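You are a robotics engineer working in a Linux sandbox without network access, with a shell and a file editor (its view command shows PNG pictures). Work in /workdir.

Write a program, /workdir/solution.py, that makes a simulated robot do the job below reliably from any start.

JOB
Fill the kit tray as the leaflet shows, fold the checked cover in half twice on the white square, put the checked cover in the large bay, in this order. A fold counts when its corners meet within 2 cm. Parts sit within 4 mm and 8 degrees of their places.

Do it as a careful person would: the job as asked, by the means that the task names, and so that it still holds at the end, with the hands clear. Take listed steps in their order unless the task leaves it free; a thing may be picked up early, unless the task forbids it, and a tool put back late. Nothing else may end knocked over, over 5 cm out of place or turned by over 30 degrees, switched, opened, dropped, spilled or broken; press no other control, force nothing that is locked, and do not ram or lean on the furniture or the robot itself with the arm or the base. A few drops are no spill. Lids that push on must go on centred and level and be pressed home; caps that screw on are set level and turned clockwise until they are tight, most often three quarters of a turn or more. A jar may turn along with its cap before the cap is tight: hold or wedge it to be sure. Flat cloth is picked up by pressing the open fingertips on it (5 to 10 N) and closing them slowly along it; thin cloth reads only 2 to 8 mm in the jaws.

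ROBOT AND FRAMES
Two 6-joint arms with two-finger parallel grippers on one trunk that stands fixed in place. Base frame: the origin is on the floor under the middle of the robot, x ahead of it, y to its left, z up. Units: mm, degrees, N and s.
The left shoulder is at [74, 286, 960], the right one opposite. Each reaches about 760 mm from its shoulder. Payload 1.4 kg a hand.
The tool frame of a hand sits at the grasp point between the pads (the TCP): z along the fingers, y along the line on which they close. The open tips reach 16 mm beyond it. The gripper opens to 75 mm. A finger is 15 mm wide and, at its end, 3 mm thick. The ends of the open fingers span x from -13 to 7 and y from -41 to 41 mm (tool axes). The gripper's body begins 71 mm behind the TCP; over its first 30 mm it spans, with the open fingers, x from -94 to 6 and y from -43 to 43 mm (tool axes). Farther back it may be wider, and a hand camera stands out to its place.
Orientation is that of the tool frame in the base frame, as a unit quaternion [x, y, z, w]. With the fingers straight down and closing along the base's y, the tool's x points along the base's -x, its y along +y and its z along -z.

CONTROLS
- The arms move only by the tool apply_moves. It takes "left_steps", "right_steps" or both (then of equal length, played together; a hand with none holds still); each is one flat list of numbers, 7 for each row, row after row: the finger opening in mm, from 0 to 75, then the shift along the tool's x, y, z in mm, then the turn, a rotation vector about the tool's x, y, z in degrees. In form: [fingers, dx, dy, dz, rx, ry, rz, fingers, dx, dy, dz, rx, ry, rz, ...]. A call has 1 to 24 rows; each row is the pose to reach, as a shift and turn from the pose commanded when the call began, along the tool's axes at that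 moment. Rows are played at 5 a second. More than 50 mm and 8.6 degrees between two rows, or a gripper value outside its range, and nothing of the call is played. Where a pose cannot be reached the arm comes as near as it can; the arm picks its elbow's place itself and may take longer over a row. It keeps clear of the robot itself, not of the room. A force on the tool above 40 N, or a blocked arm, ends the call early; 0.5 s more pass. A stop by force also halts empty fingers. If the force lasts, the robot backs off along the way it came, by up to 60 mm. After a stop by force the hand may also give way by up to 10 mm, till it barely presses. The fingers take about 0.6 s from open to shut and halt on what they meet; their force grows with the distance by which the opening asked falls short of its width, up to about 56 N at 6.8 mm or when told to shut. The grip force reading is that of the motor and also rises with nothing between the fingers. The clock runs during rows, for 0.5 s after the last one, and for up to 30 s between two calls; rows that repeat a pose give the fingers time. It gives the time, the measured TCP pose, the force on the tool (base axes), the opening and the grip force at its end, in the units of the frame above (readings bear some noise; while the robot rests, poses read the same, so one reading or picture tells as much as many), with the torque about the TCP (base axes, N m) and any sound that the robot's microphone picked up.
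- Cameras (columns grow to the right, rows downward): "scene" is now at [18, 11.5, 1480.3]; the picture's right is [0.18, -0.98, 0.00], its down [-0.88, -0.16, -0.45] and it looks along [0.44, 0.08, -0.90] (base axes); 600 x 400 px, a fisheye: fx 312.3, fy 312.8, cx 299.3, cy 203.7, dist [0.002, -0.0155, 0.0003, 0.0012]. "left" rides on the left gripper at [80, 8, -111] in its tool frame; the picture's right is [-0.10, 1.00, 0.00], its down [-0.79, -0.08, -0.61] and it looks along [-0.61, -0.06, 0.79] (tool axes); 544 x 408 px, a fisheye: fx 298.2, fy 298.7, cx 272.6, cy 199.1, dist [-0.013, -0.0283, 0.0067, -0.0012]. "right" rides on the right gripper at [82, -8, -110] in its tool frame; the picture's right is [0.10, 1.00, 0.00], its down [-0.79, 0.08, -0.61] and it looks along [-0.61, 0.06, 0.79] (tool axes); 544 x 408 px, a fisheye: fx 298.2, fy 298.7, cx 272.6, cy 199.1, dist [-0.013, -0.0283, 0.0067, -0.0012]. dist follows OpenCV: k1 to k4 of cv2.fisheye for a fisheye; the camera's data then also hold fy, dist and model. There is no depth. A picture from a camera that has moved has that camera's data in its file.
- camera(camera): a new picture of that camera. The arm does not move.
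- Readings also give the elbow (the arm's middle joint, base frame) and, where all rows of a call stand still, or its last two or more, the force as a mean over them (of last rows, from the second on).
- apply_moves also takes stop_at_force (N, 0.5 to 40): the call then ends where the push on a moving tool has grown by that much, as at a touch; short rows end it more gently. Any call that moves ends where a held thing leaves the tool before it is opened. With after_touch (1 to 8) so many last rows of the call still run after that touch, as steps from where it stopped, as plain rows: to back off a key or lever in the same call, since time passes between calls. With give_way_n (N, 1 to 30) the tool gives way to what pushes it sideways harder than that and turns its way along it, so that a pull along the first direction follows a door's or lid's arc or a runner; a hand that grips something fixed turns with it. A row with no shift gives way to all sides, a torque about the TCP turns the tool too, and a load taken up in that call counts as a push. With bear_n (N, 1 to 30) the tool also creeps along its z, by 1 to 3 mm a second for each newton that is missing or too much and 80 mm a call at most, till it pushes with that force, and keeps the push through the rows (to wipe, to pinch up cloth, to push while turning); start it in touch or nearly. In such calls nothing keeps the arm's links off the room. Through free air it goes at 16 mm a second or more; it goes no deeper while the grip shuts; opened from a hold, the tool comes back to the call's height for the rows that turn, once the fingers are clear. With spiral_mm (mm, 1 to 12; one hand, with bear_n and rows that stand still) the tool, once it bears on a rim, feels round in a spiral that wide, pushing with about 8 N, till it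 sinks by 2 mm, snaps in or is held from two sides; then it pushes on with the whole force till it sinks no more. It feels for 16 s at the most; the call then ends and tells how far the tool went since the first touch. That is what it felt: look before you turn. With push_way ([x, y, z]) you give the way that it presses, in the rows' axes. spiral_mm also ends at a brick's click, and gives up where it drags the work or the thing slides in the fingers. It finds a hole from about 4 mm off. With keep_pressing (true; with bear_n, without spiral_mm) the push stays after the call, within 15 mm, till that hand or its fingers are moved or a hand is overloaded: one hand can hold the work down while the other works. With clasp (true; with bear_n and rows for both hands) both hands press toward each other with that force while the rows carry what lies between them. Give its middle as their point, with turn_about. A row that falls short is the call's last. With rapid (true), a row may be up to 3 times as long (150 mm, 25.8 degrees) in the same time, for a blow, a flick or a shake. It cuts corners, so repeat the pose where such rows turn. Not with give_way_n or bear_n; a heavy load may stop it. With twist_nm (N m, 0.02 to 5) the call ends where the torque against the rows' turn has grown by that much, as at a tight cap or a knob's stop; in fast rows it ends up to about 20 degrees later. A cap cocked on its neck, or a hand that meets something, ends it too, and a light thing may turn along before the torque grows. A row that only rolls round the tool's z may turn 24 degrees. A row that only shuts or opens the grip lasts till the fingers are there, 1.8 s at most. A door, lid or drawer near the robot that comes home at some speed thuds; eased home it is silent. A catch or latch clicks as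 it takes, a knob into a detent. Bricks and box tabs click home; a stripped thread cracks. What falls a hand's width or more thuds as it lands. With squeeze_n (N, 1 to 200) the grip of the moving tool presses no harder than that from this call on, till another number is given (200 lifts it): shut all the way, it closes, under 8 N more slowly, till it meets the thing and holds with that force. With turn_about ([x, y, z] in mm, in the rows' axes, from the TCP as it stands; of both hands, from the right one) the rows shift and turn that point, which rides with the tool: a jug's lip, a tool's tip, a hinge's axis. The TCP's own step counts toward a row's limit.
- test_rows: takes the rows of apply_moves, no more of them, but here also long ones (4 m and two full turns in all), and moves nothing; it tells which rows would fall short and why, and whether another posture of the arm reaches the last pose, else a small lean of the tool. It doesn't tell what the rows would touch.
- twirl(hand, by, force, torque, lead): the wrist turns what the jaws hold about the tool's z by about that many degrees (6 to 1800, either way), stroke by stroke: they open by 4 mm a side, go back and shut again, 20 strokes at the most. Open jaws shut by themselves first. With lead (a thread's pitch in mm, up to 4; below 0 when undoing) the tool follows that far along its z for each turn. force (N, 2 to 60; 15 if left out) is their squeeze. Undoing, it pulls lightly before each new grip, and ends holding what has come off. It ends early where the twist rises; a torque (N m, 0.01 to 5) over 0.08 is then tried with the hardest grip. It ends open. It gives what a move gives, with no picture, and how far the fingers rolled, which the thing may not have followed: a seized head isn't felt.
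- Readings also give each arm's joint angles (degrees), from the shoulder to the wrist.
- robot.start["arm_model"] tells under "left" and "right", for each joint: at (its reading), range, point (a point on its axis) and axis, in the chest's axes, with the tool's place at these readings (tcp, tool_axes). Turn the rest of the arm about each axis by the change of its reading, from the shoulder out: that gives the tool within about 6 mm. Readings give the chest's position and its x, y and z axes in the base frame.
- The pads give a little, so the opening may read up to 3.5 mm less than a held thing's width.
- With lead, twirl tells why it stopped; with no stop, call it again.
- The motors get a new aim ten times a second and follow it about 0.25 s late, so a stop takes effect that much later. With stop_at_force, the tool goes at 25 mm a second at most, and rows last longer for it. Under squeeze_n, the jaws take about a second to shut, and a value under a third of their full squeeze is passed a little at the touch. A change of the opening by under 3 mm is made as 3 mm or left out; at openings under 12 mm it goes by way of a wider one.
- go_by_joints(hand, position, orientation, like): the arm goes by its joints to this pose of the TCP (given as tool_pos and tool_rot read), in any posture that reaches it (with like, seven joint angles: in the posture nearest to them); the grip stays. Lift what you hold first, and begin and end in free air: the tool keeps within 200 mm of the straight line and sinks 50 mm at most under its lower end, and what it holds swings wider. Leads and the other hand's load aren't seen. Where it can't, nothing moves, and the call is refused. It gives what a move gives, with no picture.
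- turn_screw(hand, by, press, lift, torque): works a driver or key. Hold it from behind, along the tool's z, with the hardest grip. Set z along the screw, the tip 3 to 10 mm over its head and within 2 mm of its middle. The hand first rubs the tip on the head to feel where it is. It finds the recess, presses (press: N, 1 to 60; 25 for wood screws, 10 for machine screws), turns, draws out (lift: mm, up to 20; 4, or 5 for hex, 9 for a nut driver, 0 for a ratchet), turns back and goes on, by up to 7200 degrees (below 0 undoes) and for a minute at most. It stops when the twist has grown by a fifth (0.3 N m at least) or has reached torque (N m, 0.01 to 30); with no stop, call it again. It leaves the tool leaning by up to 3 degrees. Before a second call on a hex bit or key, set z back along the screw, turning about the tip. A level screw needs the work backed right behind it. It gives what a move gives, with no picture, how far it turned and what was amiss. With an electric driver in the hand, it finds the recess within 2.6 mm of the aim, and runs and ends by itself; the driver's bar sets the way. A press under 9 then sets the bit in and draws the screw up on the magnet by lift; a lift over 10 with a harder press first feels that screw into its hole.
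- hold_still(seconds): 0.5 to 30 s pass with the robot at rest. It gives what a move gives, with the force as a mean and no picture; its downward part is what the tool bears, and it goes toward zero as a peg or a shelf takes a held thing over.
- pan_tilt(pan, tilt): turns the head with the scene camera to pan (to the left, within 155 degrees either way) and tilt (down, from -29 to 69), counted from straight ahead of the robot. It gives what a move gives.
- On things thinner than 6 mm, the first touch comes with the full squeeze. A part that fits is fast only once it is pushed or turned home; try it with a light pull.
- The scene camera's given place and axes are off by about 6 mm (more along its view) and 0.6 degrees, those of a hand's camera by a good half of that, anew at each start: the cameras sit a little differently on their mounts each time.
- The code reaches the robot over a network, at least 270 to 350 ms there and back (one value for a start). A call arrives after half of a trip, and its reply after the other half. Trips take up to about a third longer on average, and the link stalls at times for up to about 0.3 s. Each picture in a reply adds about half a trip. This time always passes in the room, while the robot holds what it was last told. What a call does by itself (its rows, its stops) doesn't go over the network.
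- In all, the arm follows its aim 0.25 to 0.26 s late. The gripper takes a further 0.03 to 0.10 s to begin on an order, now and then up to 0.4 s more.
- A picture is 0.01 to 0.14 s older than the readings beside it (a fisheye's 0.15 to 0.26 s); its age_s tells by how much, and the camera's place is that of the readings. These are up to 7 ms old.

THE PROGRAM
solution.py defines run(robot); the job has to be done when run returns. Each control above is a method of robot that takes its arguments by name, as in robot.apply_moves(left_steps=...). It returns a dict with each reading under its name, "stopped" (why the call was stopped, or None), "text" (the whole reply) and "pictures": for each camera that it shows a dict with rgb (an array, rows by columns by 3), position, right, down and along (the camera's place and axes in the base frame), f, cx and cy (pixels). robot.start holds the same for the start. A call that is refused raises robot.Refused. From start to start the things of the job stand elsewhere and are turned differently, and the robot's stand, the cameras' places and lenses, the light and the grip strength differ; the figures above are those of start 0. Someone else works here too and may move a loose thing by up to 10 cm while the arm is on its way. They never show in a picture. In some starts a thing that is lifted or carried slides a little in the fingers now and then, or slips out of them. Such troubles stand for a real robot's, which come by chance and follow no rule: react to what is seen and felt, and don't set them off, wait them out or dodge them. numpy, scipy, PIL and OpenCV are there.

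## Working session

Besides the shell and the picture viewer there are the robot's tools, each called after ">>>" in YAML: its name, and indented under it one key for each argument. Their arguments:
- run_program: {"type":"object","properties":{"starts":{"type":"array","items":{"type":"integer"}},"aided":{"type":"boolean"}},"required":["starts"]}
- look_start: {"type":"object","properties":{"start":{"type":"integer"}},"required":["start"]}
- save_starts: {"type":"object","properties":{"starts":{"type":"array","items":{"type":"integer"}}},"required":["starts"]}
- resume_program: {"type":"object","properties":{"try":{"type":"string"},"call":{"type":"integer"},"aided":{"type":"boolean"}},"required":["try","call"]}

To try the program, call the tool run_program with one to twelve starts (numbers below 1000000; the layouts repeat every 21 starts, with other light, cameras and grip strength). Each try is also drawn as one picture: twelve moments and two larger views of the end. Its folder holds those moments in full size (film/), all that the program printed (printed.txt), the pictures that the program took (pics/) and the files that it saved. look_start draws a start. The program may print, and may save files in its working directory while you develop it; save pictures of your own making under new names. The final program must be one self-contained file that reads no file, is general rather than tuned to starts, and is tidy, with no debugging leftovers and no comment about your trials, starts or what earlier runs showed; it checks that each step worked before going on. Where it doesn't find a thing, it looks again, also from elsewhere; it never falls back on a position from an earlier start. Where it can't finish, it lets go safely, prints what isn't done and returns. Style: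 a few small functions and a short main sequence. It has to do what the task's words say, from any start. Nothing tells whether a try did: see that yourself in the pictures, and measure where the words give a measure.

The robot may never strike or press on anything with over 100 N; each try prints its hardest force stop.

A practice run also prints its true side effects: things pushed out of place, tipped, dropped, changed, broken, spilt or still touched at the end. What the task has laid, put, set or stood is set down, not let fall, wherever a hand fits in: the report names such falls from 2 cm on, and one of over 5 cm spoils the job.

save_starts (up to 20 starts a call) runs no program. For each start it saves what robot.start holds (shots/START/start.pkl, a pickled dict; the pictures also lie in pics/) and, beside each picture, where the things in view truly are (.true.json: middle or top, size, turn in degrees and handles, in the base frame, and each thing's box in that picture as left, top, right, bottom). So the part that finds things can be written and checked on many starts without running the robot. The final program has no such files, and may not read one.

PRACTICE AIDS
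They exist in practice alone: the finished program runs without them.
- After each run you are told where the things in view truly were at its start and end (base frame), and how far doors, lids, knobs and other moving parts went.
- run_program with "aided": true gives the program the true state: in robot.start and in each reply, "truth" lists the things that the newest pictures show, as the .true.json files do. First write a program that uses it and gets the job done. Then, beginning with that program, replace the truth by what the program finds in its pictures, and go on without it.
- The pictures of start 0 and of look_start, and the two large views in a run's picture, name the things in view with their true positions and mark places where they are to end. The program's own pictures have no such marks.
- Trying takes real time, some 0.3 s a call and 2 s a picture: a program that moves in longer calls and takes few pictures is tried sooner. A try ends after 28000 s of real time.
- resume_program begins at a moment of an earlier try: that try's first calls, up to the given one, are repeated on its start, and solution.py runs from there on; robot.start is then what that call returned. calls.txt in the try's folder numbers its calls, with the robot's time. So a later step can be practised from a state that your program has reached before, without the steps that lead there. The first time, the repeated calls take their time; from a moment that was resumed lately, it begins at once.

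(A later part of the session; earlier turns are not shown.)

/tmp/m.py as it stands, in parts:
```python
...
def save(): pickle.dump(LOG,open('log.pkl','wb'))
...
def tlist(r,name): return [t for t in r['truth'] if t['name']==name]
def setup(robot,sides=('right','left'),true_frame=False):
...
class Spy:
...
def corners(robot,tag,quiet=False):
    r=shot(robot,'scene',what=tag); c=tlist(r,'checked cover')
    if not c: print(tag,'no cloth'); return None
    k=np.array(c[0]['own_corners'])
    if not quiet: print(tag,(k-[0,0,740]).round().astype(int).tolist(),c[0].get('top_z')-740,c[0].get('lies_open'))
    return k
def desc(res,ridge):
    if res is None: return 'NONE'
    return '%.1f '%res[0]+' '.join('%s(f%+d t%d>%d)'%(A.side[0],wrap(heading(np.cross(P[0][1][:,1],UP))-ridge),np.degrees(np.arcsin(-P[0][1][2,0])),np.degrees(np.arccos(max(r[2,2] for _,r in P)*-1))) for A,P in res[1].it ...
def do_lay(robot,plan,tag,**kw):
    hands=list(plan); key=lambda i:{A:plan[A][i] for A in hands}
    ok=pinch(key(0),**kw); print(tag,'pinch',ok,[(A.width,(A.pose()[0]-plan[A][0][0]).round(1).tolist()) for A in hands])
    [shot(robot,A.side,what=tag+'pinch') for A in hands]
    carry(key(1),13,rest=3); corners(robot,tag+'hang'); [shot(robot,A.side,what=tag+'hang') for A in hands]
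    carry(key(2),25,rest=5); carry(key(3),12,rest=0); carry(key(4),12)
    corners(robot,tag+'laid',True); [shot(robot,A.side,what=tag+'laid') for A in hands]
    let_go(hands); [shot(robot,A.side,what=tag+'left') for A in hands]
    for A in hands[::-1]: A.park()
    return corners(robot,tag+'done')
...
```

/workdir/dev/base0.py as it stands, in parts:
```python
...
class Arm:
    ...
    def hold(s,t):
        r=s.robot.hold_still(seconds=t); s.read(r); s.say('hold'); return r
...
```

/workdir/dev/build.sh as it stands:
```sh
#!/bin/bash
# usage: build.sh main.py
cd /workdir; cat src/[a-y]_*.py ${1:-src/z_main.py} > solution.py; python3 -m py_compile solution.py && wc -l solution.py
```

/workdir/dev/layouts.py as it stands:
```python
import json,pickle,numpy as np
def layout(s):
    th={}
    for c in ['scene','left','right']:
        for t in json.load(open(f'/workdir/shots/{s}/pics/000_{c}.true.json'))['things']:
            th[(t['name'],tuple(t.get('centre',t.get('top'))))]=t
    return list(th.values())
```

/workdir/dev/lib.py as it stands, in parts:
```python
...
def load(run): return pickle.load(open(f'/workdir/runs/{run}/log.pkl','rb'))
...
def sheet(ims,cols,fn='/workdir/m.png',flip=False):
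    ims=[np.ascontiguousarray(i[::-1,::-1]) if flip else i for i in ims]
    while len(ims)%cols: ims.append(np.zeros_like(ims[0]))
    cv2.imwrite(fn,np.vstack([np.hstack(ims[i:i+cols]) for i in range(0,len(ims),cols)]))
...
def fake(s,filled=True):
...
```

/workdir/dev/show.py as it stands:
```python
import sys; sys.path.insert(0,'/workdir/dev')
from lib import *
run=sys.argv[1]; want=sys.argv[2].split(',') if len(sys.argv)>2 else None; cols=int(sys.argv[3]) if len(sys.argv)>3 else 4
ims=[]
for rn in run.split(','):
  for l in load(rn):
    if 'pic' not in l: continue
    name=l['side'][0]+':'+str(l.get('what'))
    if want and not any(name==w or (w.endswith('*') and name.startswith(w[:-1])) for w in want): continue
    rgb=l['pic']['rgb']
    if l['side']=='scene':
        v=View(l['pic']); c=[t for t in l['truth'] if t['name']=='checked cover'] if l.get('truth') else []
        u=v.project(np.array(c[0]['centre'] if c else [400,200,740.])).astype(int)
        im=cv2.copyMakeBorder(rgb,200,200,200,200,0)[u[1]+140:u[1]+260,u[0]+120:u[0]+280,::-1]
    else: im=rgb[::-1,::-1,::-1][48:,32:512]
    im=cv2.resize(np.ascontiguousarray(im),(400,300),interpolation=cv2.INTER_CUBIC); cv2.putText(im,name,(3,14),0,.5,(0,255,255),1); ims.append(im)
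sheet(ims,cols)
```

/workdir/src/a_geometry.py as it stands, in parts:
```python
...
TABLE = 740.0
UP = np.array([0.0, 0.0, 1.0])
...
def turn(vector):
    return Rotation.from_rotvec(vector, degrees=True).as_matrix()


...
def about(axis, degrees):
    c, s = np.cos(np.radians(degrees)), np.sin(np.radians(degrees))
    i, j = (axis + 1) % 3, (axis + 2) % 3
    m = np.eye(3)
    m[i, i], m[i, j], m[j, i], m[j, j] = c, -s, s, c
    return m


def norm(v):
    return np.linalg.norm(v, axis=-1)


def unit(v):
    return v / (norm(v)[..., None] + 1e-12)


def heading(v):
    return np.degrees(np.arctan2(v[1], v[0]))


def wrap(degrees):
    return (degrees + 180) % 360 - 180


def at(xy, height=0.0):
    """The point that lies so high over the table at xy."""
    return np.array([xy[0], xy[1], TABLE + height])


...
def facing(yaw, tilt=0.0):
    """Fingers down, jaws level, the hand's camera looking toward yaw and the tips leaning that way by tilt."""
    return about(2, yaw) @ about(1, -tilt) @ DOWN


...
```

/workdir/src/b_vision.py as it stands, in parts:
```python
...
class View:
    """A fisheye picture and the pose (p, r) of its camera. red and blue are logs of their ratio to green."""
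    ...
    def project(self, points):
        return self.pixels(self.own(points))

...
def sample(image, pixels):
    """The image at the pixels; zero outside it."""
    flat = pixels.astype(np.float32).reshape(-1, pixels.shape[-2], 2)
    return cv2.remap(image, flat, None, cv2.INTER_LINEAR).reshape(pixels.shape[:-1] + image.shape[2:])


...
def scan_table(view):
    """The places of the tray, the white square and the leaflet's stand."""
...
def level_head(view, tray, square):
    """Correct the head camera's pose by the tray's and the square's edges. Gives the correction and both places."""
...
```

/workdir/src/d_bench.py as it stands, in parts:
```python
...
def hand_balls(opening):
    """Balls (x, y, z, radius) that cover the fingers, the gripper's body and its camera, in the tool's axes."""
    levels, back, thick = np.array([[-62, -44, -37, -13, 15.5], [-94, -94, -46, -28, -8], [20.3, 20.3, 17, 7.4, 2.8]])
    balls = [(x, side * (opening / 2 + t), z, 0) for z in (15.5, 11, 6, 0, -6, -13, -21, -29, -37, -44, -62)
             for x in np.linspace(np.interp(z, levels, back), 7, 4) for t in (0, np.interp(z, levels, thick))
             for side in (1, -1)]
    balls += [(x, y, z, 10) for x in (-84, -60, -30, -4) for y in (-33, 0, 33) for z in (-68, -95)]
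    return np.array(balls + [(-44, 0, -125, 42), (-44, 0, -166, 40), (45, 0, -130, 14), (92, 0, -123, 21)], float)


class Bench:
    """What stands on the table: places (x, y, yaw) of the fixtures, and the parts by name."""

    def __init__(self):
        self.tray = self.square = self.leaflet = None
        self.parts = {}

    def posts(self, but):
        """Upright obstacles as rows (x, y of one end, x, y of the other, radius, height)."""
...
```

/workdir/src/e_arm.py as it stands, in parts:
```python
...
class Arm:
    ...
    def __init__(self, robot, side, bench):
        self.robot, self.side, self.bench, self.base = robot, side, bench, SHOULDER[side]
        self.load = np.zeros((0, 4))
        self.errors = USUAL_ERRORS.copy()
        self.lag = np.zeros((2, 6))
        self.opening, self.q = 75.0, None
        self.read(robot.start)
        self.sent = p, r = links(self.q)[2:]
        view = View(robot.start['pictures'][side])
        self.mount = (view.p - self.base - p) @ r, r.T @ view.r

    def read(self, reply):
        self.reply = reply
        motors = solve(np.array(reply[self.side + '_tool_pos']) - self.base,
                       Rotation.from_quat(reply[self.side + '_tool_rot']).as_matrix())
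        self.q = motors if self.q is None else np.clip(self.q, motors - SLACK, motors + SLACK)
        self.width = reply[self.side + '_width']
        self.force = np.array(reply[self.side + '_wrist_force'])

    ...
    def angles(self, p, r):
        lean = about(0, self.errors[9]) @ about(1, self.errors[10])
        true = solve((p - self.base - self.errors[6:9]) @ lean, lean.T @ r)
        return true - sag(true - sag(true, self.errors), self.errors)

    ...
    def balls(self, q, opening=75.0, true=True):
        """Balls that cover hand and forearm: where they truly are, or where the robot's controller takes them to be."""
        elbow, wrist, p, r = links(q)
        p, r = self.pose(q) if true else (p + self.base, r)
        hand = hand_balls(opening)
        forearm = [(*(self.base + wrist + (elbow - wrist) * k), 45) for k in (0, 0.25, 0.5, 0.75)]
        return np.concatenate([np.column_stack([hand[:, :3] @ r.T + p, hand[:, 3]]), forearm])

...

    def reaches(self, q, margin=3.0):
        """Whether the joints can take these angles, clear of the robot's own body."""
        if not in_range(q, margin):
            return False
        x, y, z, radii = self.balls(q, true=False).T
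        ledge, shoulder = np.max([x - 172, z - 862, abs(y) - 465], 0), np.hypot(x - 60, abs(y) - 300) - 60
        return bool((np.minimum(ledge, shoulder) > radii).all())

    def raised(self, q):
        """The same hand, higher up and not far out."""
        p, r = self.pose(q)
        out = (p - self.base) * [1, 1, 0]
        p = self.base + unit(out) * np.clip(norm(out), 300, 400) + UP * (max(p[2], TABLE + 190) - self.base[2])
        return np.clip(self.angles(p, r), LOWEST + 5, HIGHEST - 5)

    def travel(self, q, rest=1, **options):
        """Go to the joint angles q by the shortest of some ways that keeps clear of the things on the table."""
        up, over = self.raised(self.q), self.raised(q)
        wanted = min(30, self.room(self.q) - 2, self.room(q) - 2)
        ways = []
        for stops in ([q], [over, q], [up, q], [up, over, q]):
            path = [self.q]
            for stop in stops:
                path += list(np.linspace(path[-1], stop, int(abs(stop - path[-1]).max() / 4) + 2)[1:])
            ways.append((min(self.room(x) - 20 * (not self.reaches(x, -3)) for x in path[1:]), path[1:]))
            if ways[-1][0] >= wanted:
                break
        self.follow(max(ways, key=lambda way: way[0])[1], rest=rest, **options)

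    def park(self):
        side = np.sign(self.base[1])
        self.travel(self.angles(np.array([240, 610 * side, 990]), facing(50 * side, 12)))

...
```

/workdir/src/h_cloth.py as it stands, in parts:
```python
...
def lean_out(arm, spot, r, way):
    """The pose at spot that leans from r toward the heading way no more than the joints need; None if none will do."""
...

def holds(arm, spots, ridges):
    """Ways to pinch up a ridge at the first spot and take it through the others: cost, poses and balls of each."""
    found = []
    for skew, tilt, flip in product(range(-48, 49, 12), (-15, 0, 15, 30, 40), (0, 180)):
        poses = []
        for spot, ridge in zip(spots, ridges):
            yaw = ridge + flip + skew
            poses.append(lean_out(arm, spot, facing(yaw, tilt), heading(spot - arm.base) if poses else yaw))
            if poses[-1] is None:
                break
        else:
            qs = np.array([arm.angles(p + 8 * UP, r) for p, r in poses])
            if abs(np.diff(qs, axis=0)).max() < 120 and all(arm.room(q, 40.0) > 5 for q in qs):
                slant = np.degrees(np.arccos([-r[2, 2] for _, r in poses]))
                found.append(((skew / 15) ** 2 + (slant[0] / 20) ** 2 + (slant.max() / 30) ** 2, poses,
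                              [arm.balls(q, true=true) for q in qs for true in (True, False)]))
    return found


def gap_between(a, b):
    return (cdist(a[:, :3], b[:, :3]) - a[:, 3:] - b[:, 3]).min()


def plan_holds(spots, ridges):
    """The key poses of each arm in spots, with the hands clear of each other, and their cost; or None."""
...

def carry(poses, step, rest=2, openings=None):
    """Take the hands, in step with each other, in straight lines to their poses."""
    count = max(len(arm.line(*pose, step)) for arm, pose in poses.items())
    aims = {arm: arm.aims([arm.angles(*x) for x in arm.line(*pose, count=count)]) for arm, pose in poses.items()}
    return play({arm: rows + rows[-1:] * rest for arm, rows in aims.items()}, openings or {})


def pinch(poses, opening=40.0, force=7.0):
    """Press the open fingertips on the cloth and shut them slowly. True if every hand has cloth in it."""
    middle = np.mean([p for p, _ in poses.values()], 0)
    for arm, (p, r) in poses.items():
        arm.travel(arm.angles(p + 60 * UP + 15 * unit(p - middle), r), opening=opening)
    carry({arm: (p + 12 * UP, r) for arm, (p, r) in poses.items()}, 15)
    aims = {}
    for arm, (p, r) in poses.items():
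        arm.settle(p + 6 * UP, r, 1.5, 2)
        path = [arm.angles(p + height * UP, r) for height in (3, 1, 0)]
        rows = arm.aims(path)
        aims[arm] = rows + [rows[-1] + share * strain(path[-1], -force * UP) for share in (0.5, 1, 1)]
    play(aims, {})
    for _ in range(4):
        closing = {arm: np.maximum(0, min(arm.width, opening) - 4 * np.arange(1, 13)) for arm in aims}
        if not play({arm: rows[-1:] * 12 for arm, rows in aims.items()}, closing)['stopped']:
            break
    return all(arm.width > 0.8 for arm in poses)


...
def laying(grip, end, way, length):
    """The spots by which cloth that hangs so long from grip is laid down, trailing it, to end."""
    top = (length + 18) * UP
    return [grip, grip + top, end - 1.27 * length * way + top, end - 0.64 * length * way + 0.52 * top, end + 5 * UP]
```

View /workdir/m.png

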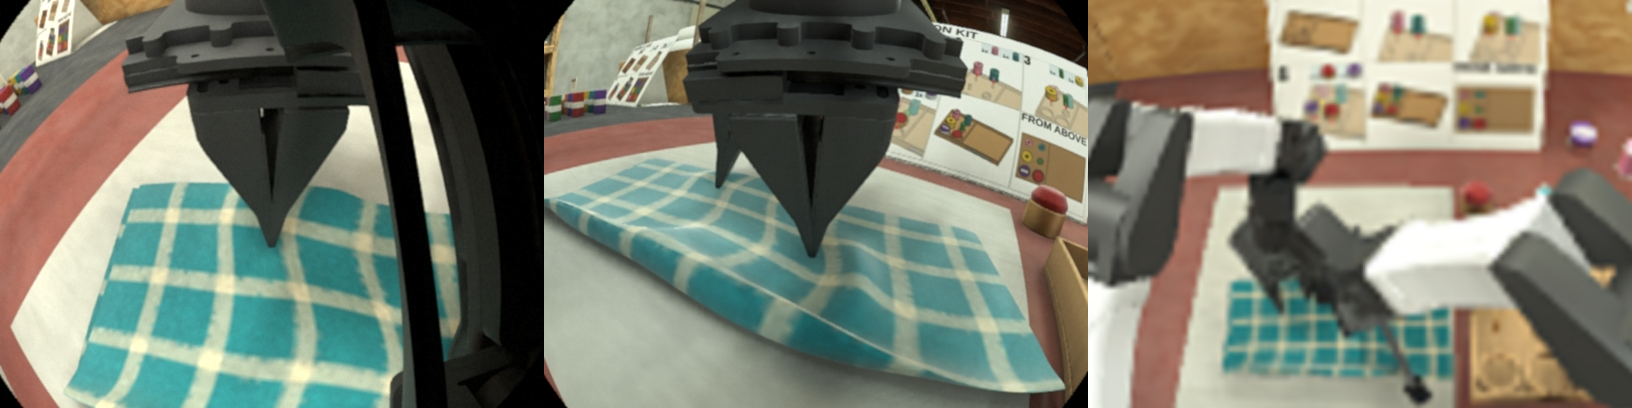

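```bash
cd /workdir; python3 - <<'E'
s=open('src/d_bench.py').read()
s=s.replace("return np.array(balls + [(-44, 0, -125, 42), (-44, 0, -166, 40), (45, 0, -130, 14), (92, 0, -123, 21)], float)",
"balls += [(x, 0, -130, 14) for x in (15, 38, 61)]\n    return np.array(balls + [(-44, 0, -125, 42), (-44, 0, -166, 40), (92, 0, -123, 23)], float)")
s=s.replace('''class Bench:''','''def gap_between(a, b):
    return (cdist(a[:, :3], b[:, :3]) - a[:, 3:] - b[:, 3]).min()


class Bench:''')
s=s.replace("        self.parts = {}\n","        self.parts, self.arms = {}, []\n")
open('src/d_bench.py','w').write(s)
s=open('src/h_cloth.py').read()
s=s.replace('''def gap_between(a, b):
    return (cdist(a[:, :3], b[:, :3]) - a[:, 3:] - b[:, 3]).min()


''','')
open('src/h_cloth.py','w').write(s)
s=open('src/e_arm.py').read()
s=s.replace("        self.load = np.zeros((0, 4))\n","        bench.arms.append(self)\n        self.load = np.zeros((0, 4))\n")
s=s.replace('''    def reaches(self''','''    def apart(self, q):
        """How far the arm stays from the other one at the joint angles q."""
        return min(gap_between(self.balls(q), arm.balls(arm.q)) for arm in self.bench.arms if arm is not self)

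    def reaches(self''')
s=s.replace("wanted = min(30, self.room(self.q) - 2, self.room(q) - 2)","""
        def room(x):
            return min(self.room(x), self.apart(x))
        wanted = min(30, room(self.q) - 2, room(q) - 2)""").replace("self.raised(q)\n        \n","self.raised(q)\n\n")
s=s.replace("ways.append((min(self.room(x) - 20","ways.append((min(room(x) - 20")
open('src/e_arm.py','w').write(s)
E
cat > dev/t23.py <<'E'
import sys; sys.path.insert(0,'/workdir/dev')
from lib import *
b,(L,R),k,_=fake(0); b.tray=None
def opts(A,spots,ridge):
    out=[]
    for skew,tilt,flip in product(range(-45,61,15),(-25,-15,0,15,25,35,42),(0,180)):
        yaw=ridge+flip+skew; poses=[]
        for s in spots:
            P=lean_out(A,s,facing(yaw,tilt),heading(s-A.base) if poses else yaw)
            if P is None: break
            poses.append(P)
        else:
            qs=[A.angles(*P) for P in poses]
            out.append((skew+flip*1j,np.degrees(np.arcsin(-poses[0][1][2,0])),[A.balls(q) for q in qs],np.degrees(np.arccos(min(-r[2,2] for _,r in poses)))))
    return out
for c in ((380,120),(380,260),(430,260),(330,200)):
  for th in (0,20,40):
    u=about(2,th)[:,0]; way=about(2,th-90)[:,0]; C=at(c)
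    O={A:opts(A,[C+d*u,C+d*u+UP*168,C+d*u-way*45+UP*168,C+d*u+way*145+5*UP],th) for A,d in((L,60),(R,-60))}
    best={}
    for a in O[L]:
        for r in O[R]:
            sk=max(abs(a[0].real),abs(r[0].real))
            g=gap_between(a[2][0],r[2][0])
            if g<best.get(sk,(-99,))[0]: continue
            g=min(gap_between(x,y) for x,y in zip(a[2],r[2]))
            if g>best.get(sk,(-99,))[0]: best[sk]=(g,a[0],a[1],r[0],r[1])
    print(c,th,' | '.join('%d: %d l%+d%s/%d r%+d%s/%d'%(k,v[0],v[1].real,'F'*(v[1].imag>0),v[2],v[3].real,'F'*(v[3].imag>0),v[4]) for k,v in sorted(best.items())))
E
python3 dev/t23.py
```

```text
(380, 120) 0 0: -19 l+0/-17 r+0/14 | 15: 1 l+15/14 r-15F/-25 | 30: 10 l+30/-25 r-30F/14 | 45: 25 l+45/-25 r-45F/14 | 60: 38 l+60/-14 r+60/42
(380, 120) 20 0: -13 l+0/-21 r+0/14 | 15: 31 l+15/-25 r+15/42 | 30: 42 l+30/-25 r+15/42 | 45: 54 l+45/-25 r+15/42 | 60: 57 l+60/-25 r+15/42
(380, 120) 40 0: 36 l+0/-25 r+0/42 | 15: 49 l+15/-25 r+0/42 | 30: 60 l+30/-25 r+0/42 | 45: 62 l+45/-25 r+0/42 | 60: 37 l+45/-25 r+60/35
(380, 260) 0 45: 25 l-45/0 r+45/42 | 60: 26 l-45/0 r+60/42
(380, 260) 20 15: 15 l+15/-25 r+15/42 | 30: 28 l+30/-25 r+15/42 | 45: 42 l+45/-25 r+15/42 | 60: 57 l+60/-25 r+15/42
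(380, 260) 40 0: 19 l+0/-25 r+0/42 | 15: 38 l+15/-25 r+15/42 | 30: 51 l+30/-25 r+0/42 | 45: 62 l+45/-25 r+0/42 | 60: 57 l+60/-25 r+15/42
(430, 260) 0 15: -22 l+15/14 r+15/51 | 30: -12 l+30/-14 r+15/51 | 45: 0 l+45/0 r+15/51 | 60: 18 l+60/-14 r+15/51
(430, 260) 20 0: -4 l+0/-13 r+0/39 | 15: 2 l-15/-13 r+0/39 | 30: 21 l+30/-21 r+0/39 | 45: 38 l+45/-25 r+0/39 | 60: 51 l+60/-25 r+15/42
(430, 260) 40 0: 9 l+0/-21 r+0/42 | 15: 24 l+15/-25 r+15/42 | 30: 44 l+30/-25 r-15/42 | 45: 62 l+45/-25 r+0/42 | 60: 57 l+60/-25 r+15/42
(330, 200) 0 45: 15 l+45/-25 r-45F/25 | 60: 42 l+60/-25 r+60/35
(330, 200) 20 30: 6 l+30/-25 r+30/14 | 45: 35 l+45/-25 r+45/42 | 60: 42 l+60/-25 r+60/35
(330, 200) 40 0: -16 l+0/-25 r+0/7 | 15: 41 l+15/-25 r+15/35 | 30: 43 l-30/-25 r+30/42 | 45: 45 l+45/-25 r+15/35 | 60: 37 l+45/-25 r+60/35
```

```bash
cd /workdir; python3 - <<'E'
s=open('src/h_cloth.py').read()
s=s.replace('''    middle = np.mean([p for p, _ in poses.values()], 0)
    for arm, (p, r) in poses.items():
        arm.travel(arm.angles(p + 60 * UP + 15 * unit(p - middle), r), opening=opening)
''','''    hovers = [(arm, arm.angles(p + 50 * UP, r)) for arm, (p, r) in poses.items()]
    for arm, q in hovers[::-1]:
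        arm.travel(q, opening=opening)
''')
open('src/h_cloth.py','w').write(s)
E
cat >> exp/clothlib.py <<'E'
def fixed(A,spots,ridges,skew,tilt):
    P=[]
    for s,g in zip(spots,ridges):
        for t in ([tilt] if not P else [tilt,tilt*.75,tilt*.5,0]):
            x=lean_out(A,s,facing(g+skew,t),heading(s-A.base) if P else g+skew)
            if x is not None and A.room(A.angles(x[0]+8*UP,x[1]),40.)>4: break
        if x is None: print('no pose',A.side,s)
        P.append(x)
    return P
def variant():
    import os
    n=int(open('/tmp/variant').read()) if os.path.exists('/tmp/variant') else 0
    open('/tmp/variant','w').write(str(n+1)); return n
E
cat > exp/cloth3.py <<'E'
def run(robot):
  try:
    robot=Spy(robot)
    bench,arms,r,T,x=setup(robot,true_frame=True); L,R=arms['left'],arms['right']
    sx,sy=tlist(r,'white square')[0]['top'][:2]
    th,sl,sr={140:(40,25,10),190:(20,45,25)}[round(sy)]
    k=corners(robot,'start'); k[:,2]=TABLE
    ml,mr=(k[0]+k[3])/2,(k[1]+k[2])/2; v=unit(ml-mr); yaw=heading(v)
    u,w=about(2,th)[:,0],about(2,th)[:,1]; C=at((sx-15,sy-10)); gap=norm(ml-mr)/2-12
    res=plan_holds({A:laying(p,C-70*u+d*w,-u,150) for A,p,d in((L,ml-12*v,gap),(R,mr+12*v,-gap))},[yaw,yaw]+[90+th]*3); print(desc(res,yaw))
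    k=do_lay(robot,res[1],'1'); print('miss',norm(k[0]-k[3]),norm(k[1]-k[2])); k[:,2]=TABLE
    a,b=(k[0]+k[3])/2,(k[1]+k[2])/2; v=unit(a-b); u=np.cross(v,UP); far=(a+b)/2; near=far-u*140
    gl,gr=far-15*u,near+12*u; gap=norm(gl-gr); mid=(gl+gr)/2
    plan={A:fixed(A,laying(p,p+70*v,v,150),[heading(u)]*5,s,t) for A,p,s,t in((L,gl,sl,-22),(R,gr,sr,40))}
    print('gaps',[round(gap_between(L.balls(L.angles(*a)),R.balls(R.angles(*b)))) for a,b in zip(plan[L],plan[R])])
    k=do_lay(robot,plan,'2'); print('miss',norm(k[:,None]-k).max())
  finally: save()
E
python3 - <<'E'
s=open('/workdir/exp/clothlib.py').read()
s=s.replace("for A in hands[::-1]: A.park()","for A in hands: A.park()")
open('/workdir/exp/clothlib.py','w').write(s)
E
cat exp/common.py exp/clothlib.py exp/cloth3.py > /tmp/m.py; dev/build.sh /tmp/m.py
```

```text
903 solution.py
```

>>> run_program:
  starts: [0,1]
  aided: true

```text
start 0: the program ran to its end; ended at 269 s after 110 calls; force stops 0; side effects: none; picture: runs/020_start0/film.png
truly, at the start (base frame, mm): thread spool middle [560.0, -173.0, 768.0], turned -54.0 degrees; thread spool middle [661.0, -327.0, 768.0], turned 97.0 degrees; braid reel middle [413.0, -484.0, 760.0], turned 20.0 degrees; needle tube middle [553.0, -472.0, 769.0], turned 164.0 degrees; button tin middle [705.0, -253.0, 760.0], turned 84.0 degrees; pincushion middle [580.0, -78.0, 763.0], turned 54.0 degrees; checked cover middle [456.0, 142.0, 741.0], its own corners [[339.0, 331.0, 741.0], [270.0, 37.0, 742.0], [564.0, -39.0, 741.0], [633.0, 256.0, 741.0]], 100% lying open; white square top [435.0, 140.0, 740.0], turned -90.0 degrees; large bay top [375.0, -290.0, 745.0], turned -90.0 degrees; kit tray middle [375.0, -225.0, 758.0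], turned -90.0 degrees
truly, at the end (base frame, mm): thread spool middle [560.0, -173.0, 768.0], turned -54.0 degrees; thread spool middle [661.0, -327.0, 768.0], turned 97.0 degrees; braid reel middle [413.0, -484.0, 760.0], turned 20.0 degrees; needle tube middle [553.0, -472.0, 769.0], turned 164.0 degrees; button tin middle [705.0, -253.0, 760.0], turned 84.0 degrees; pincushion middle [580.0, -78.0, 763.0], turned 54.0 degrees; checked cover middle [409.0, 141.0, 746.0], its own corners [[498.0, 155.0, 742.0], [518.0, 128.0, 741.0], [525.0, 133.0, 741.0], [487.0, 152.0, 741.0]], 29% lying open; white square top [435.0, 140.0, 740.0], turned -90.0 degrees; large bay top [375.0, -290.0, 745.0], turned -90.0 degrees; fabric roll middle [380.0, 905.0, 775.0], turned -90.0 degrees; fabric roll middle [455.0, 905.0, 775.0], turned -90.0 degrees; fabric roll middle [380.0, 980.0, 775.0], turned -90.0 degrees
tray [ 8.   5.1 -0. ] square [5.9 2.2] 0.0
right True [-0.2  0.1  0.5  2.7 -0.6 -1.  17.   1.8  0.1  0.1 -0.6  0.5  0.6  0.7  0.6  0.1 -0.3  0.1]
left True [ 0.7 -0.1 -0.2 -0.3 -1.6 -4.  -1.1 -2.4  1.8 -0.  -0.4  0.7  0.6  0.5  0.7 -0.3  0.   0.1]
start [[339, 331, 1], [270, 37, 2], [564, -39, 1], [633, 256, 1]] 2.0 1.0
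1.4 l(f-180 t0>0) r(f+0 t0>36)
1 pinch True [(2.4, [-1.2, -0.4, -0.0]), (2.4, [-1.5, 0.1, -1.3])]
1hang [[494, 297, 32], [410, 7, 31], [420, -1, 28], [496, 291, 34]] 180.0 0.09
1done [[372, 294, 2], [563, 63, 1], [569, 58, 2], [379, 290, 3]] 15.0 0.54
miss 8.12403840463596 7.874007874011811
gaps [38, 36, 29, 38, 38]
## 90 <module>>run>do_lay>pinch>play stopped in row 5 (right hand): the held thing left the tool; the commanded pose is now the []
2 pinch True [(3.4, [-2.7, 0.7, 0.7]), (4.0, [0.4, 3.2, -0.8])]
2hang [[445, 204, 39], [478, 157, 37], [481, 157, 38], [441, 200, 44]] 179.0 0.12
2done [[498, 155, 2], [518, 128, 1], [525, 133, 1], [487, 152, 1]] 30.0 0.29
miss 42.485291572496

start 1: the program ran to its end; ended at 274 s after 111 calls; force stops 0; side effects: none; picture: runs/020_start1/film.png
truly, at the start (base frame, mm): thread spool middle [525.0, -154.0, 768.0], turned -146.0 degrees; thread spool middle [674.0, -300.0, 768.0], turned -95.0 degrees; braid reel middle [589.0, -328.0, 760.0], turned -99.0 degrees; needle tube middle [514.0, -433.0, 769.0], turned -73.0 degrees; button tin middle [587.0, -66.0, 760.0], turned 68.0 degrees; pincushion middle [568.0, -243.0, 763.0], turned 92.0 degrees; checked cover middle [466.0, 197.0, 741.0], its own corners [[303.0, 347.0, 741.0], [316.0, 45.0, 742.0], [620.0, 53.0, 741.0], [606.0, 355.0, 741.0]], 100% lying open; white square top [435.0, 190.0, 740.0], turned -90.0 degrees; large bay top [375.0, -240.0, 745.0], turned -90.0 degrees; kit tray middle [375.0, -175.0, 758.0], turned -90.0 degrees
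truly, at the end (base frame, mm): thread spool middle [525.0, -154.0, 768.0], turned -146.0 degrees; thread spool middle [674.0, -300.0, 768.0], turned -95.0 degrees; braid reel middle [589.0, -328.0, 760.0], turned -99.0 degrees; needle tube middle [514.0, -433.0, 769.0], turned -73.0 degrees; button tin middle [587.0, -66.0, 760.0], turned 68.0 degrees; pincushion middle [568.0, -243.0, 763.0], turned 92.0 degrees; checked cover middle [450.0, 181.0, 752.0], its own corners [[577.0, 178.0, 741.0], [528.0, 170.0, 742.0], [536.0, 159.0, 744.0], [517.0, 217.0, 741.0]], 27% lying open; white square top [435.0, 190.0, 740.0], turned -90.0 degrees; large bay top [375.0, -240.0, 745.0], turned -90.0 degrees; fabric roll middle [380.0, 955.0, 775.0], turned -90.0 degrees
tray [ 9.8  7.4 -0.1] square [7.9 4.7] -0.1
right True [ 0.6 -0.2  0.2  3.3 -1.6 -1.7 17.5 -0.9 -0.9  0.2 -0.4  0.5  0.6  0.7  0.6 -0.1 -0.4  0.1]
left True [  0.9  -0.   -1.   -2.5  -2.7   1.5 -13.7   3.4   2.   -0.   -0.1   0.7   0.6   0.5   0.7   0.   -0.   -0. ]
start [[303, 347, 1], [316, 45, 2], [620, 53, 1], [606, 355, 1]] 2.0 1.0
1.8 l(f+0 t0>0) r(f+0 t12>36)
1 pinch True [(1.9, [-1.0, -2.1, 0.8]), (2.2, [-0.4, 0.9, -2.6])]
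1hang [[448, 354, 30], [458, 52, 30], [462, 42, 42], [460, 343, 32]] 179.0 0.1
1done [[423, 347, 2], [533, 65, 1], [534, 56, 1], [429, 340, 2]] 15.0 0.53
miss 9.219544457292887 9.055385138137417
gaps [33, 23, 22, 33, 33]
## 91 <module>>run>do_lay>pinch>play stopped in row 7 (right hand): the held thing left the tool; the commanded pose is now the []
2 pinch True [(3.7, [-3.3, -0.9, 0.9]), (1.5, [-0.4, 1.8, -1.7])]
2hang [[536, 192, 29], [490, 200, 77], [514, 198, 68], [529, 199, 52]] 175.0 0.17
2done [[577, 178, 1], [528, 170, 2], [536, 159, 4], [517, 217, 1]] 31.0 0.27
miss 71.56116265125938
```

```bash
cd /workdir; python3 dev/show.py 020_start0,020_start1 'l:2*,r:2*,s:2done,s:1done' 5
```

```text
(no output)
```

View /workdir/m.png

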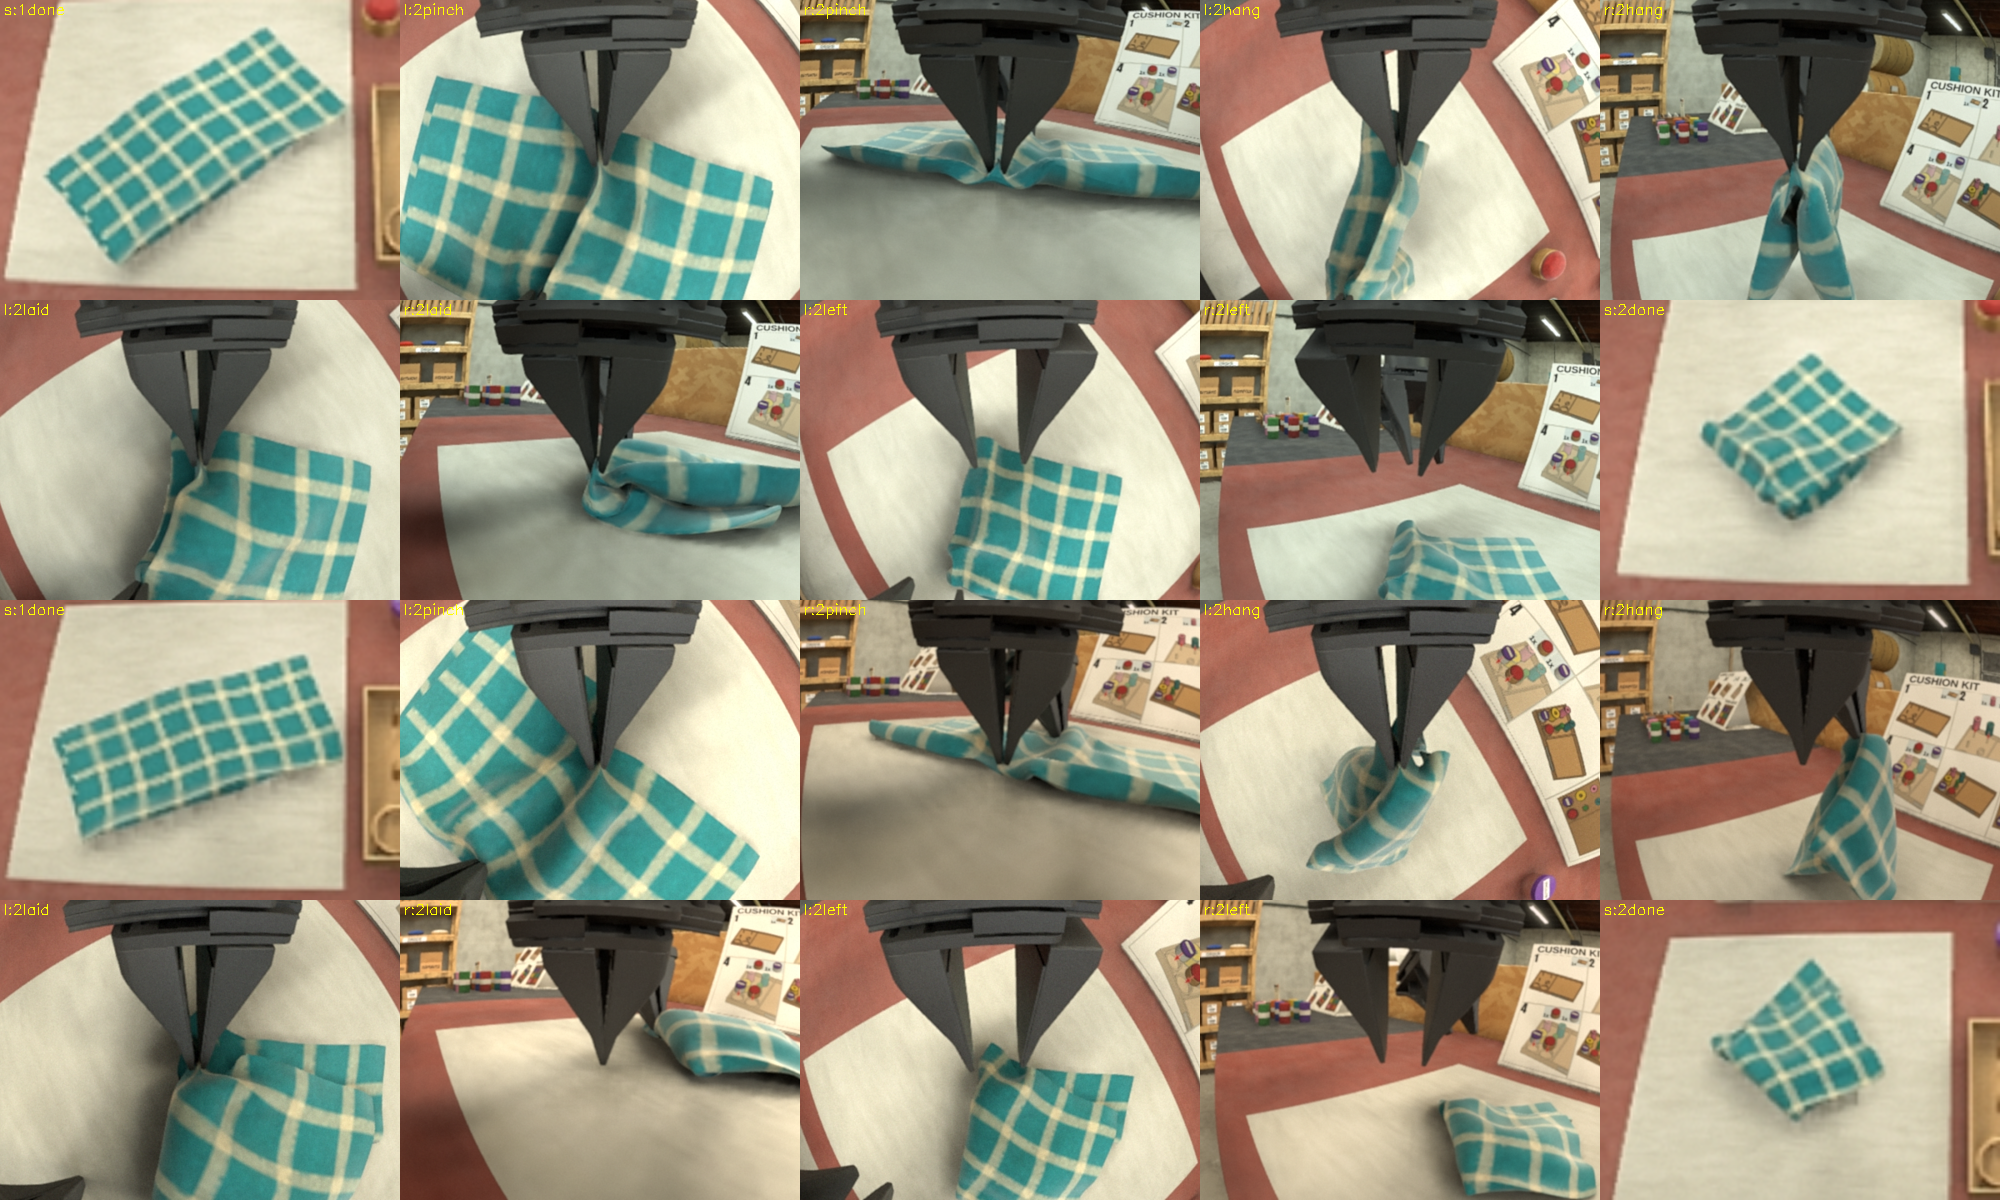

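```bash
cd /workdir; cat > dev/t24.py <<'E'
import sys; sys.path.insert(0,'/workdir/dev')
from lib import *
from layouts import layout
out=[]
for s in range(20):
    k=np.array([t for t in layout(s) if t['name']=='checked cover'][0]['own_corners'])
    a=heading(k[0]-k[1]+k[3]-k[2]); b=heading(k[3]-k[0]+k[2]-k[1]); sq=[t for t in layout(s) if t['name']=='white square'][0]['top'][:2]
    out.append('%d sq%s c%s yaw%d sh%.1f'%(s,np.int0(sq) if hasattr(np,'int0') else np.array(sq,int),(k.mean(0)[:2]-sq).astype(int),b,wrap(a-b-90)))
print('; '.join(out))
ims=[]
for run,tags in (('020_start1',('start','1done')),('020_start0',('1done','2done'))):
  LG=load(run)
  v=View(LG[0]['pic']); tray,square,lf=scan_table(v); x,tray,square=level_head(v,tray,square)
  for l in LG:
    if l['side']=='scene' and l['what'] in tags:
        v=View(l['pic']); v.p=v.p+x[:3]; v.r=turn(x[3:])@v.r
        o=np.arange(240,-240,-1.); g=at(square,2)+np.stack(np.meshgrid(o,o,[0],indexing='ij'),-1)[:,:,0]
        ims.append(sample(v.rgb,v.project(g)).astype(np.uint8)[...,::-1])
sheet(ims,4)
E
python3 dev/t24.py
```

```text
0 sq[435 140] c[16  6] yaw-14 sh1.2; 1 sq[435 190] c[26 10] yaw1 sh1.0; 2 sq[385 290] c[-27  31] yaw-10 sh1.2; 3 sq[385 240] c[12 49] yaw23 sh1.0; 4 sq[485 290] c[23 20] yaw7 sh1.0; 5 sq[435 140] c[13 50] yaw13 sh1.1; 6 sq[435 190] c[-22  10] yaw-2 sh1.1; 7 sq[385 240] c[29 17] yaw-4 sh1.1; 8 sq[385 240] c[25  0] yaw10 sh1.0; 9 sq[435 140] c[-10  29] yaw3 sh1.1; 10 sq[385 240] c[-36  18] yaw7 sh1.2; 11 sq[335 240] c[ 9 48] yaw6 sh1.0; 12 sq[385 290] c[-13  25] yaw-15 sh1.2; 13 sq[385 140] c[ 9 58] yaw16 sh1.1; 14 sq[385 240] c[-27   2] yaw1 sh1.0; 15 sq[385 240] c[30 25] yaw-11 sh1.0; 16 sq[385 190] c[-19  21] yaw11 sh1.0; 17 sq[385 140] c[-39   8] yaw0 sh1.1; 18 sq[385 190] c[18 12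] yaw16 sh1.2; 19 sq[385 240] c[-4 22] yaw-8 sh1.1
```

View /workdir/m.png

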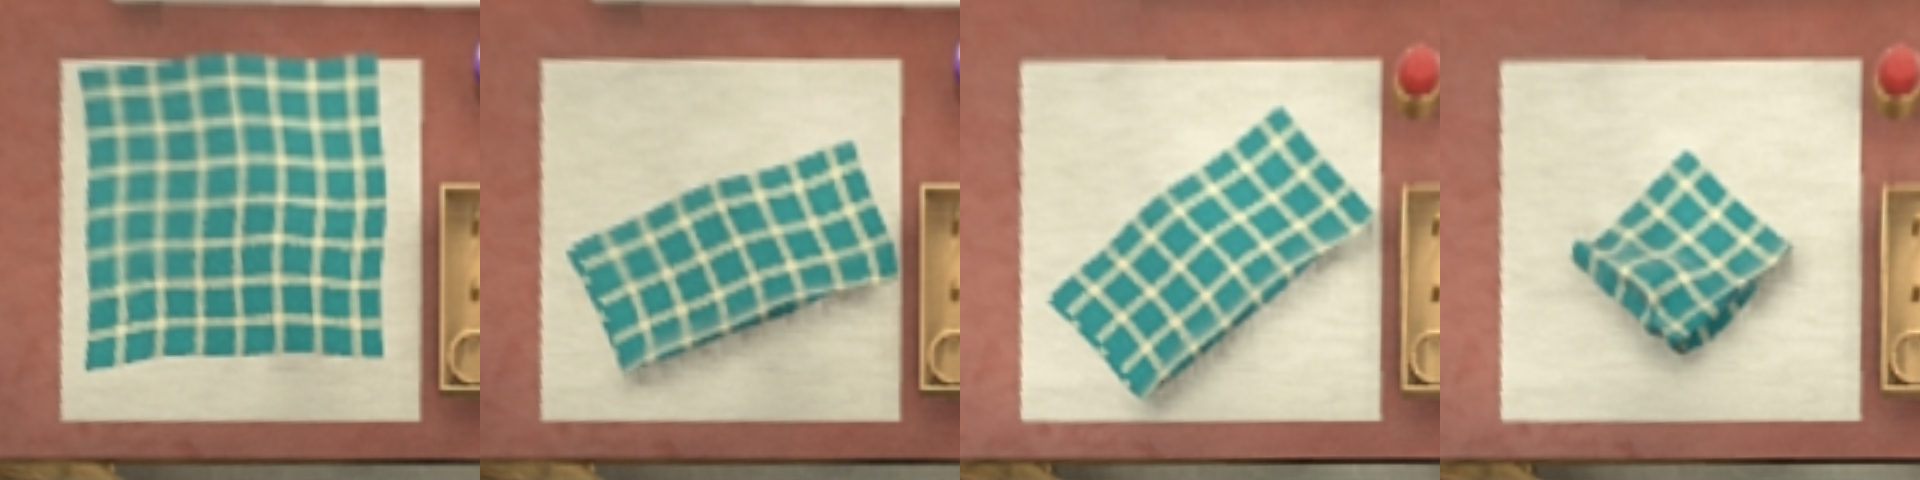

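```bash
cd /workdir; python3 - <<'E'
s=open('src/h_cloth.py').read()
a=s.index('def holds('); b=s.index('def carry(')
s=s[:a]+'''def holds(arm, spots, ridges, tilts):
    """Ways to pinch up a ridge at the first spot and take it through the others: cost, poses and balls of each."""
    found = []
    for skew, tilt, flip in product(range(-36, 49, 12), tilts, (0, 180)):
        poses, qs = [], []
        for spot, ridge in zip(spots, ridges):
            yaw = ridge + flip + skew
            pose = lean_out(arm, spot, facing(yaw, tilt), heading(spot - arm.base) if poses else yaw)
            if pose is None:
                break
            poses.append(pose)
            qs.append(arm.angles(pose[0] + 8 * UP, pose[1]))
        else:
            if abs(np.diff(qs, axis=0)).max() < 120 and all(arm.room(q, 40.0) > 5 for q in qs):
                slant = np.degrees(np.arccos([-r[2, 2] for _, r in poses]))
                found.append(((skew / 15) ** 2 + (slant[0] / 25) ** 2 + (slant.max() / 30) ** 2, poses,
                              [arm.balls(q) for q in qs]))
    return found


def plan_holds(spots, ridges, tilts):
    """The key poses of each arm in spots, with the hands clear of each other, and their cost; or None."""
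    options = product(*(holds(arm, spots[arm], ridges, tilts[arm.side]) for arm in spots))
    for option in sorted(options, key=lambda option: sum(hold[0] for hold in option)):
        costs, poses, balls = zip(*option)
        if len(spots) == 1 or all(gap_between(a, b) > 22 for a, b in zip(*balls)):
            return sum(costs), dict(zip(spots, poses))
    return None


'''+s[b:]
open('src/h_cloth.py','w').write(s)
E
cat > dev/t25.py <<'E'
import sys; sys.path.insert(0,'/workdir/dev')
from lib import *
def desc(res,ridge):
    if res is None: return '-'
    return '%.0f:'%res[0]+','.join('%+d/%d'%(wrap(heading(np.cross(P[0][1][:,1],UP))-ridge),np.degrees(np.arcsin(-P[0][1][2,0]))) for A,P in res[1].items())
for s in eval(sys.argv[1]):
    b,(L,R),k,_=fake(s); sx,sy=b.square[:2]; print(s,sx,sy); k[:,2]=TABLE
    ml,mr=(k[0]+k[3])/2,(k[1]+k[2])/2; v=unit(ml-mr); yaw=heading(v)
    if s==4: ml=ml-[50,50,0]; mr=mr-[50,50,0]
    for th in (20,30,40):
      row=[]
      for dx,dy in ((-30,-20),(0,-20),(30,-20)):
        u,w=about(2,th)[:,0],about(2,th)[:,1]; C=at((sx+dx,sy+dy))
        r1=plan_holds({A:laying(p,C-70*u+d*w,-u,150) for A,p,d in((L,ml-12*v,138),(R,mr+12*v,-138))},[yaw,yaw]+[90+th]*3,dict(left=(0,-15,15),right=(0,)))
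        r2=[plan_holds({A:laying(C+d*u,C+d*u+e*sg*w,sg*w,150) for A,d in((L,55),(R,-50))},[th]*5,dict(left=(-24,-12),right=(30,40))) for sg,e in ((1,50),(-1,70))]
        row.append('%s | %s | %s'%(desc(r1,yaw),desc(r2[0],th),desc(r2[1],th)))
      print('  ',th,'  ||  '.join(row),flush=True)
E
(python3 dev/t25.py "(0,1,2,4)" > /tmp/a.txt & python3 dev/t25.py "(11,14,16,17)" > /tmp/b.txt; wait); cat /tmp/a.txt /tmp/b.txt
```

```text
0 435.0 140.0
   20 1:-180/0,+0/0 | 16:+48/-24,+0/39 | 12:+36/-24,+0/39  ||  1:-180/0,+0/0 | 16:+48/-24,+0/39 | 15:+48/-24,+0/29  ||  2:-180/0,+0/0 | - | 16:+48/-24,+0/39
   30 1:-180/0,+0/0 | 12:+36/-24,+0/39 | 8:+24/-24,+0/39  ||  2:-180/0,+0/0 | 16:+48/-24,+0/39 | 12:+36/-24,+0/39  ||  2:-180/0,+0/0 | 17:+48/-24,+0/39 | 12:+36/-24,+0/39
   40 1:-180/0,+0/0 | 9:+24/-24,+0/39 | 7:+24/-24,+0/29  ||  2:-180/0,+0/0 | 11:+24/-24,+24/39 | 9:+24/-24,-12/39  ||  3:-180/0,+0/0 | 13:+36/-24,+12/39 | 9:+24/-24,-12/39
1 435.0 190.0
   20 2:+0/0,+0/16 | 12:+36/-24,+0/39 | 12:+36/-24,+0/39  ||  2:+0/0,+0/16 | 16:+48/-24,+0/39 | 16:+48/-24,+0/29  ||  3:+0/0,+0/16 | - | 16:+48/-24,-12/29
   30 2:-180/0,+0/16 | 12:+36/-24,+0/39 | 8:+24/-24,+0/39  ||  3:-180/0,+0/16 | 16:+48/-24,+0/39 | 12:+36/-24,+0/39  ||  4:-180/0,+12/20 | 17:+48/-24,+0/39 | 15:+48/-24,+0/29
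   40 3:-180/0,+0/16 | 9:+24/-24,+0/39 | 7:+12/-24,-12/39  ||  4:-180/0,+12/20 | 11:+24/-24,+24/39 | 9:+24/-24,-12/39  ||  - | 16:+48/-24,+0/39 | 12:+36/-24,-12/39
2 385.0 290.0
   20 4:-12/-14,+0/20 | 22:+48/-24,+36/39 | -  ||  3:+0/0,+0/20 | 19:+48/-24,+24/39 | -  ||  6:+0/0,+24/20 | 18:+48/-24,+12/39 | -
   30 4:-168/-14,+0/20 | 14:+36/-24,+24/39 | -  ||  - | 12:+36/-24,+12/39 | -  ||  - | 17:+48/-24,+0/39 | -
   40 - | 11:+24/-24,+24/39 | 8:+24/-24,+0/29  ||  - | 8:+24/-24,+0/39 | 9:+24/-24,-12/34  ||  - | 12:+36/-24,+0/39 | 16:+36/-24,-24/42
4 485.0 290.0
   20 - | - | -  ||  - | - | -  ||  - | - | -
   30 - | 17:+48/-24,+0/42 | -  ||  - | - | -  ||  - | - | -
   40 - | 15:+36/-24,+24/39 | -  ||  - | 18:+48/-24,+0/42 | -  ||  - | - | -
11 335.0 240.0
   20 - | - | -  ||  3:-168/-14,+0/16 | 26:+48/-24,+48/39 | -  ||  2:-168/0,+0/16 | 22:+48/-24,+36/39 | -
   30 - | - | -  ||  8:-144/-14,+0/16 | 12:+12/-24,+36/39 | -  ||  3:-168/-14,+0/16 | 14:+36/-24,+24/39 | -
   40 - | - | -  ||  - | 8:+0/-24,+24/39 | 15:+48/-24,+12/29  ||  4:-168/-14,+0/16 | 9:+24/-24,+12/39 | 15:+48/-24,+0/29
14 385.0 240.0
   20 2:-180/-14,+0/4 | 17:+36/-24,+36/39 | -  ||  2:+0/0,+0/4 | 19:+48/-24,+24/39 | 16:+48/-24,+0/29  ||  2:+0/0,+0/4 | 16:+48/-24,+0/39 | 17:+48/-24,+12/29
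   30 2:-180/-14,+0/4 | 11:+24/-24,+24/39 | 16:+48/-24,+12/29  ||  2:-180/0,+0/4 | 12:+36/-24,+12/39 | 9:+24/-24,+0/39  ||  3:+0/0,+12/4 | 12:+36/-24,+0/39 | 11:+36/-24,+0/29
   40 3:-168/-14,+0/4 | 8:+0/-24,+24/39 | 7:+24/-24,+0/29  ||  4:-180/-14,+12/4 | 9:+24/-24,+0/39 | 8:+24/-24,-12/29  ||  - | 12:+36/-24,+0/39 | 10:+24/-24,-12/39
16 385.0 190.0
   20 1:-180/-14,+0/0 | 17:+36/-24,+36/39 | -  ||  2:+0/-14,+0/0 | 14:+36/-24,+24/39 | 9:+24/-24,+12/39  ||  2:+0/-14,+0/0 | 16:+48/-24,+0/39 | 13:+36/-24,+0/39
   30 2:-180/-14,+0/0 | 11:+24/-24,+24/39 | 15:+48/-24,+12/29  ||  2:-180/-14,+0/0 | 9:+24/-24,+12/39 | 8:+24/-24,+0/39  ||  2:-180/-14,+0/0 | 12:+36/-24,+0/39 | 9:+24/-24,+0/39
   40 3:-168/-14,+0/0 | 8:+0/-24,+24/39 | 7:+24/-24,+0/29  ||  2:-180/-14,+0/0 | 7:+12/-24,+12/39 | 7:+24/-24,+0/29  ||  3:-180/-14,+0/0 | 9:+24/-24,+12/39 | 7:+12/-24,-12/39
17 385.0 140.0
   20 0:+179/0,+0/0 | 26:+48/-24,+48/39 | -  ||  1:+179/0,+0/0 | 14:+36/-24,+24/39 | 9:+24/-24,+12/39  ||  1:+179/0,+0/0 | 16:+48/-24,+0/39 | 12:+36/-24,+0/39
   30 1:+179/-14,+0/0 | 9:+12/-24,+24/39 | 15:+48/-24,+12/29  ||  1:+179/0,+0/0 | 9:+24/-24,+12/39 | 7:+12/-24,+0/39  ||  1:+179/0,+0/0 | 12:+36/-24,+0/39 | 8:+24/-24,+0/39
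   40 2:-168/-14,+0/0 | 9:+0/-24,+24/39 | 7:+24/-24,+0/29  ||  2:+179/-14,+0/0 | 7:+12/-24,+12/39 | 7:+24/-24,+0/29  ||  2:+179/0,+0/0 | 9:+24/-24,+0/39 | 7:+12/-24,-12/39
```

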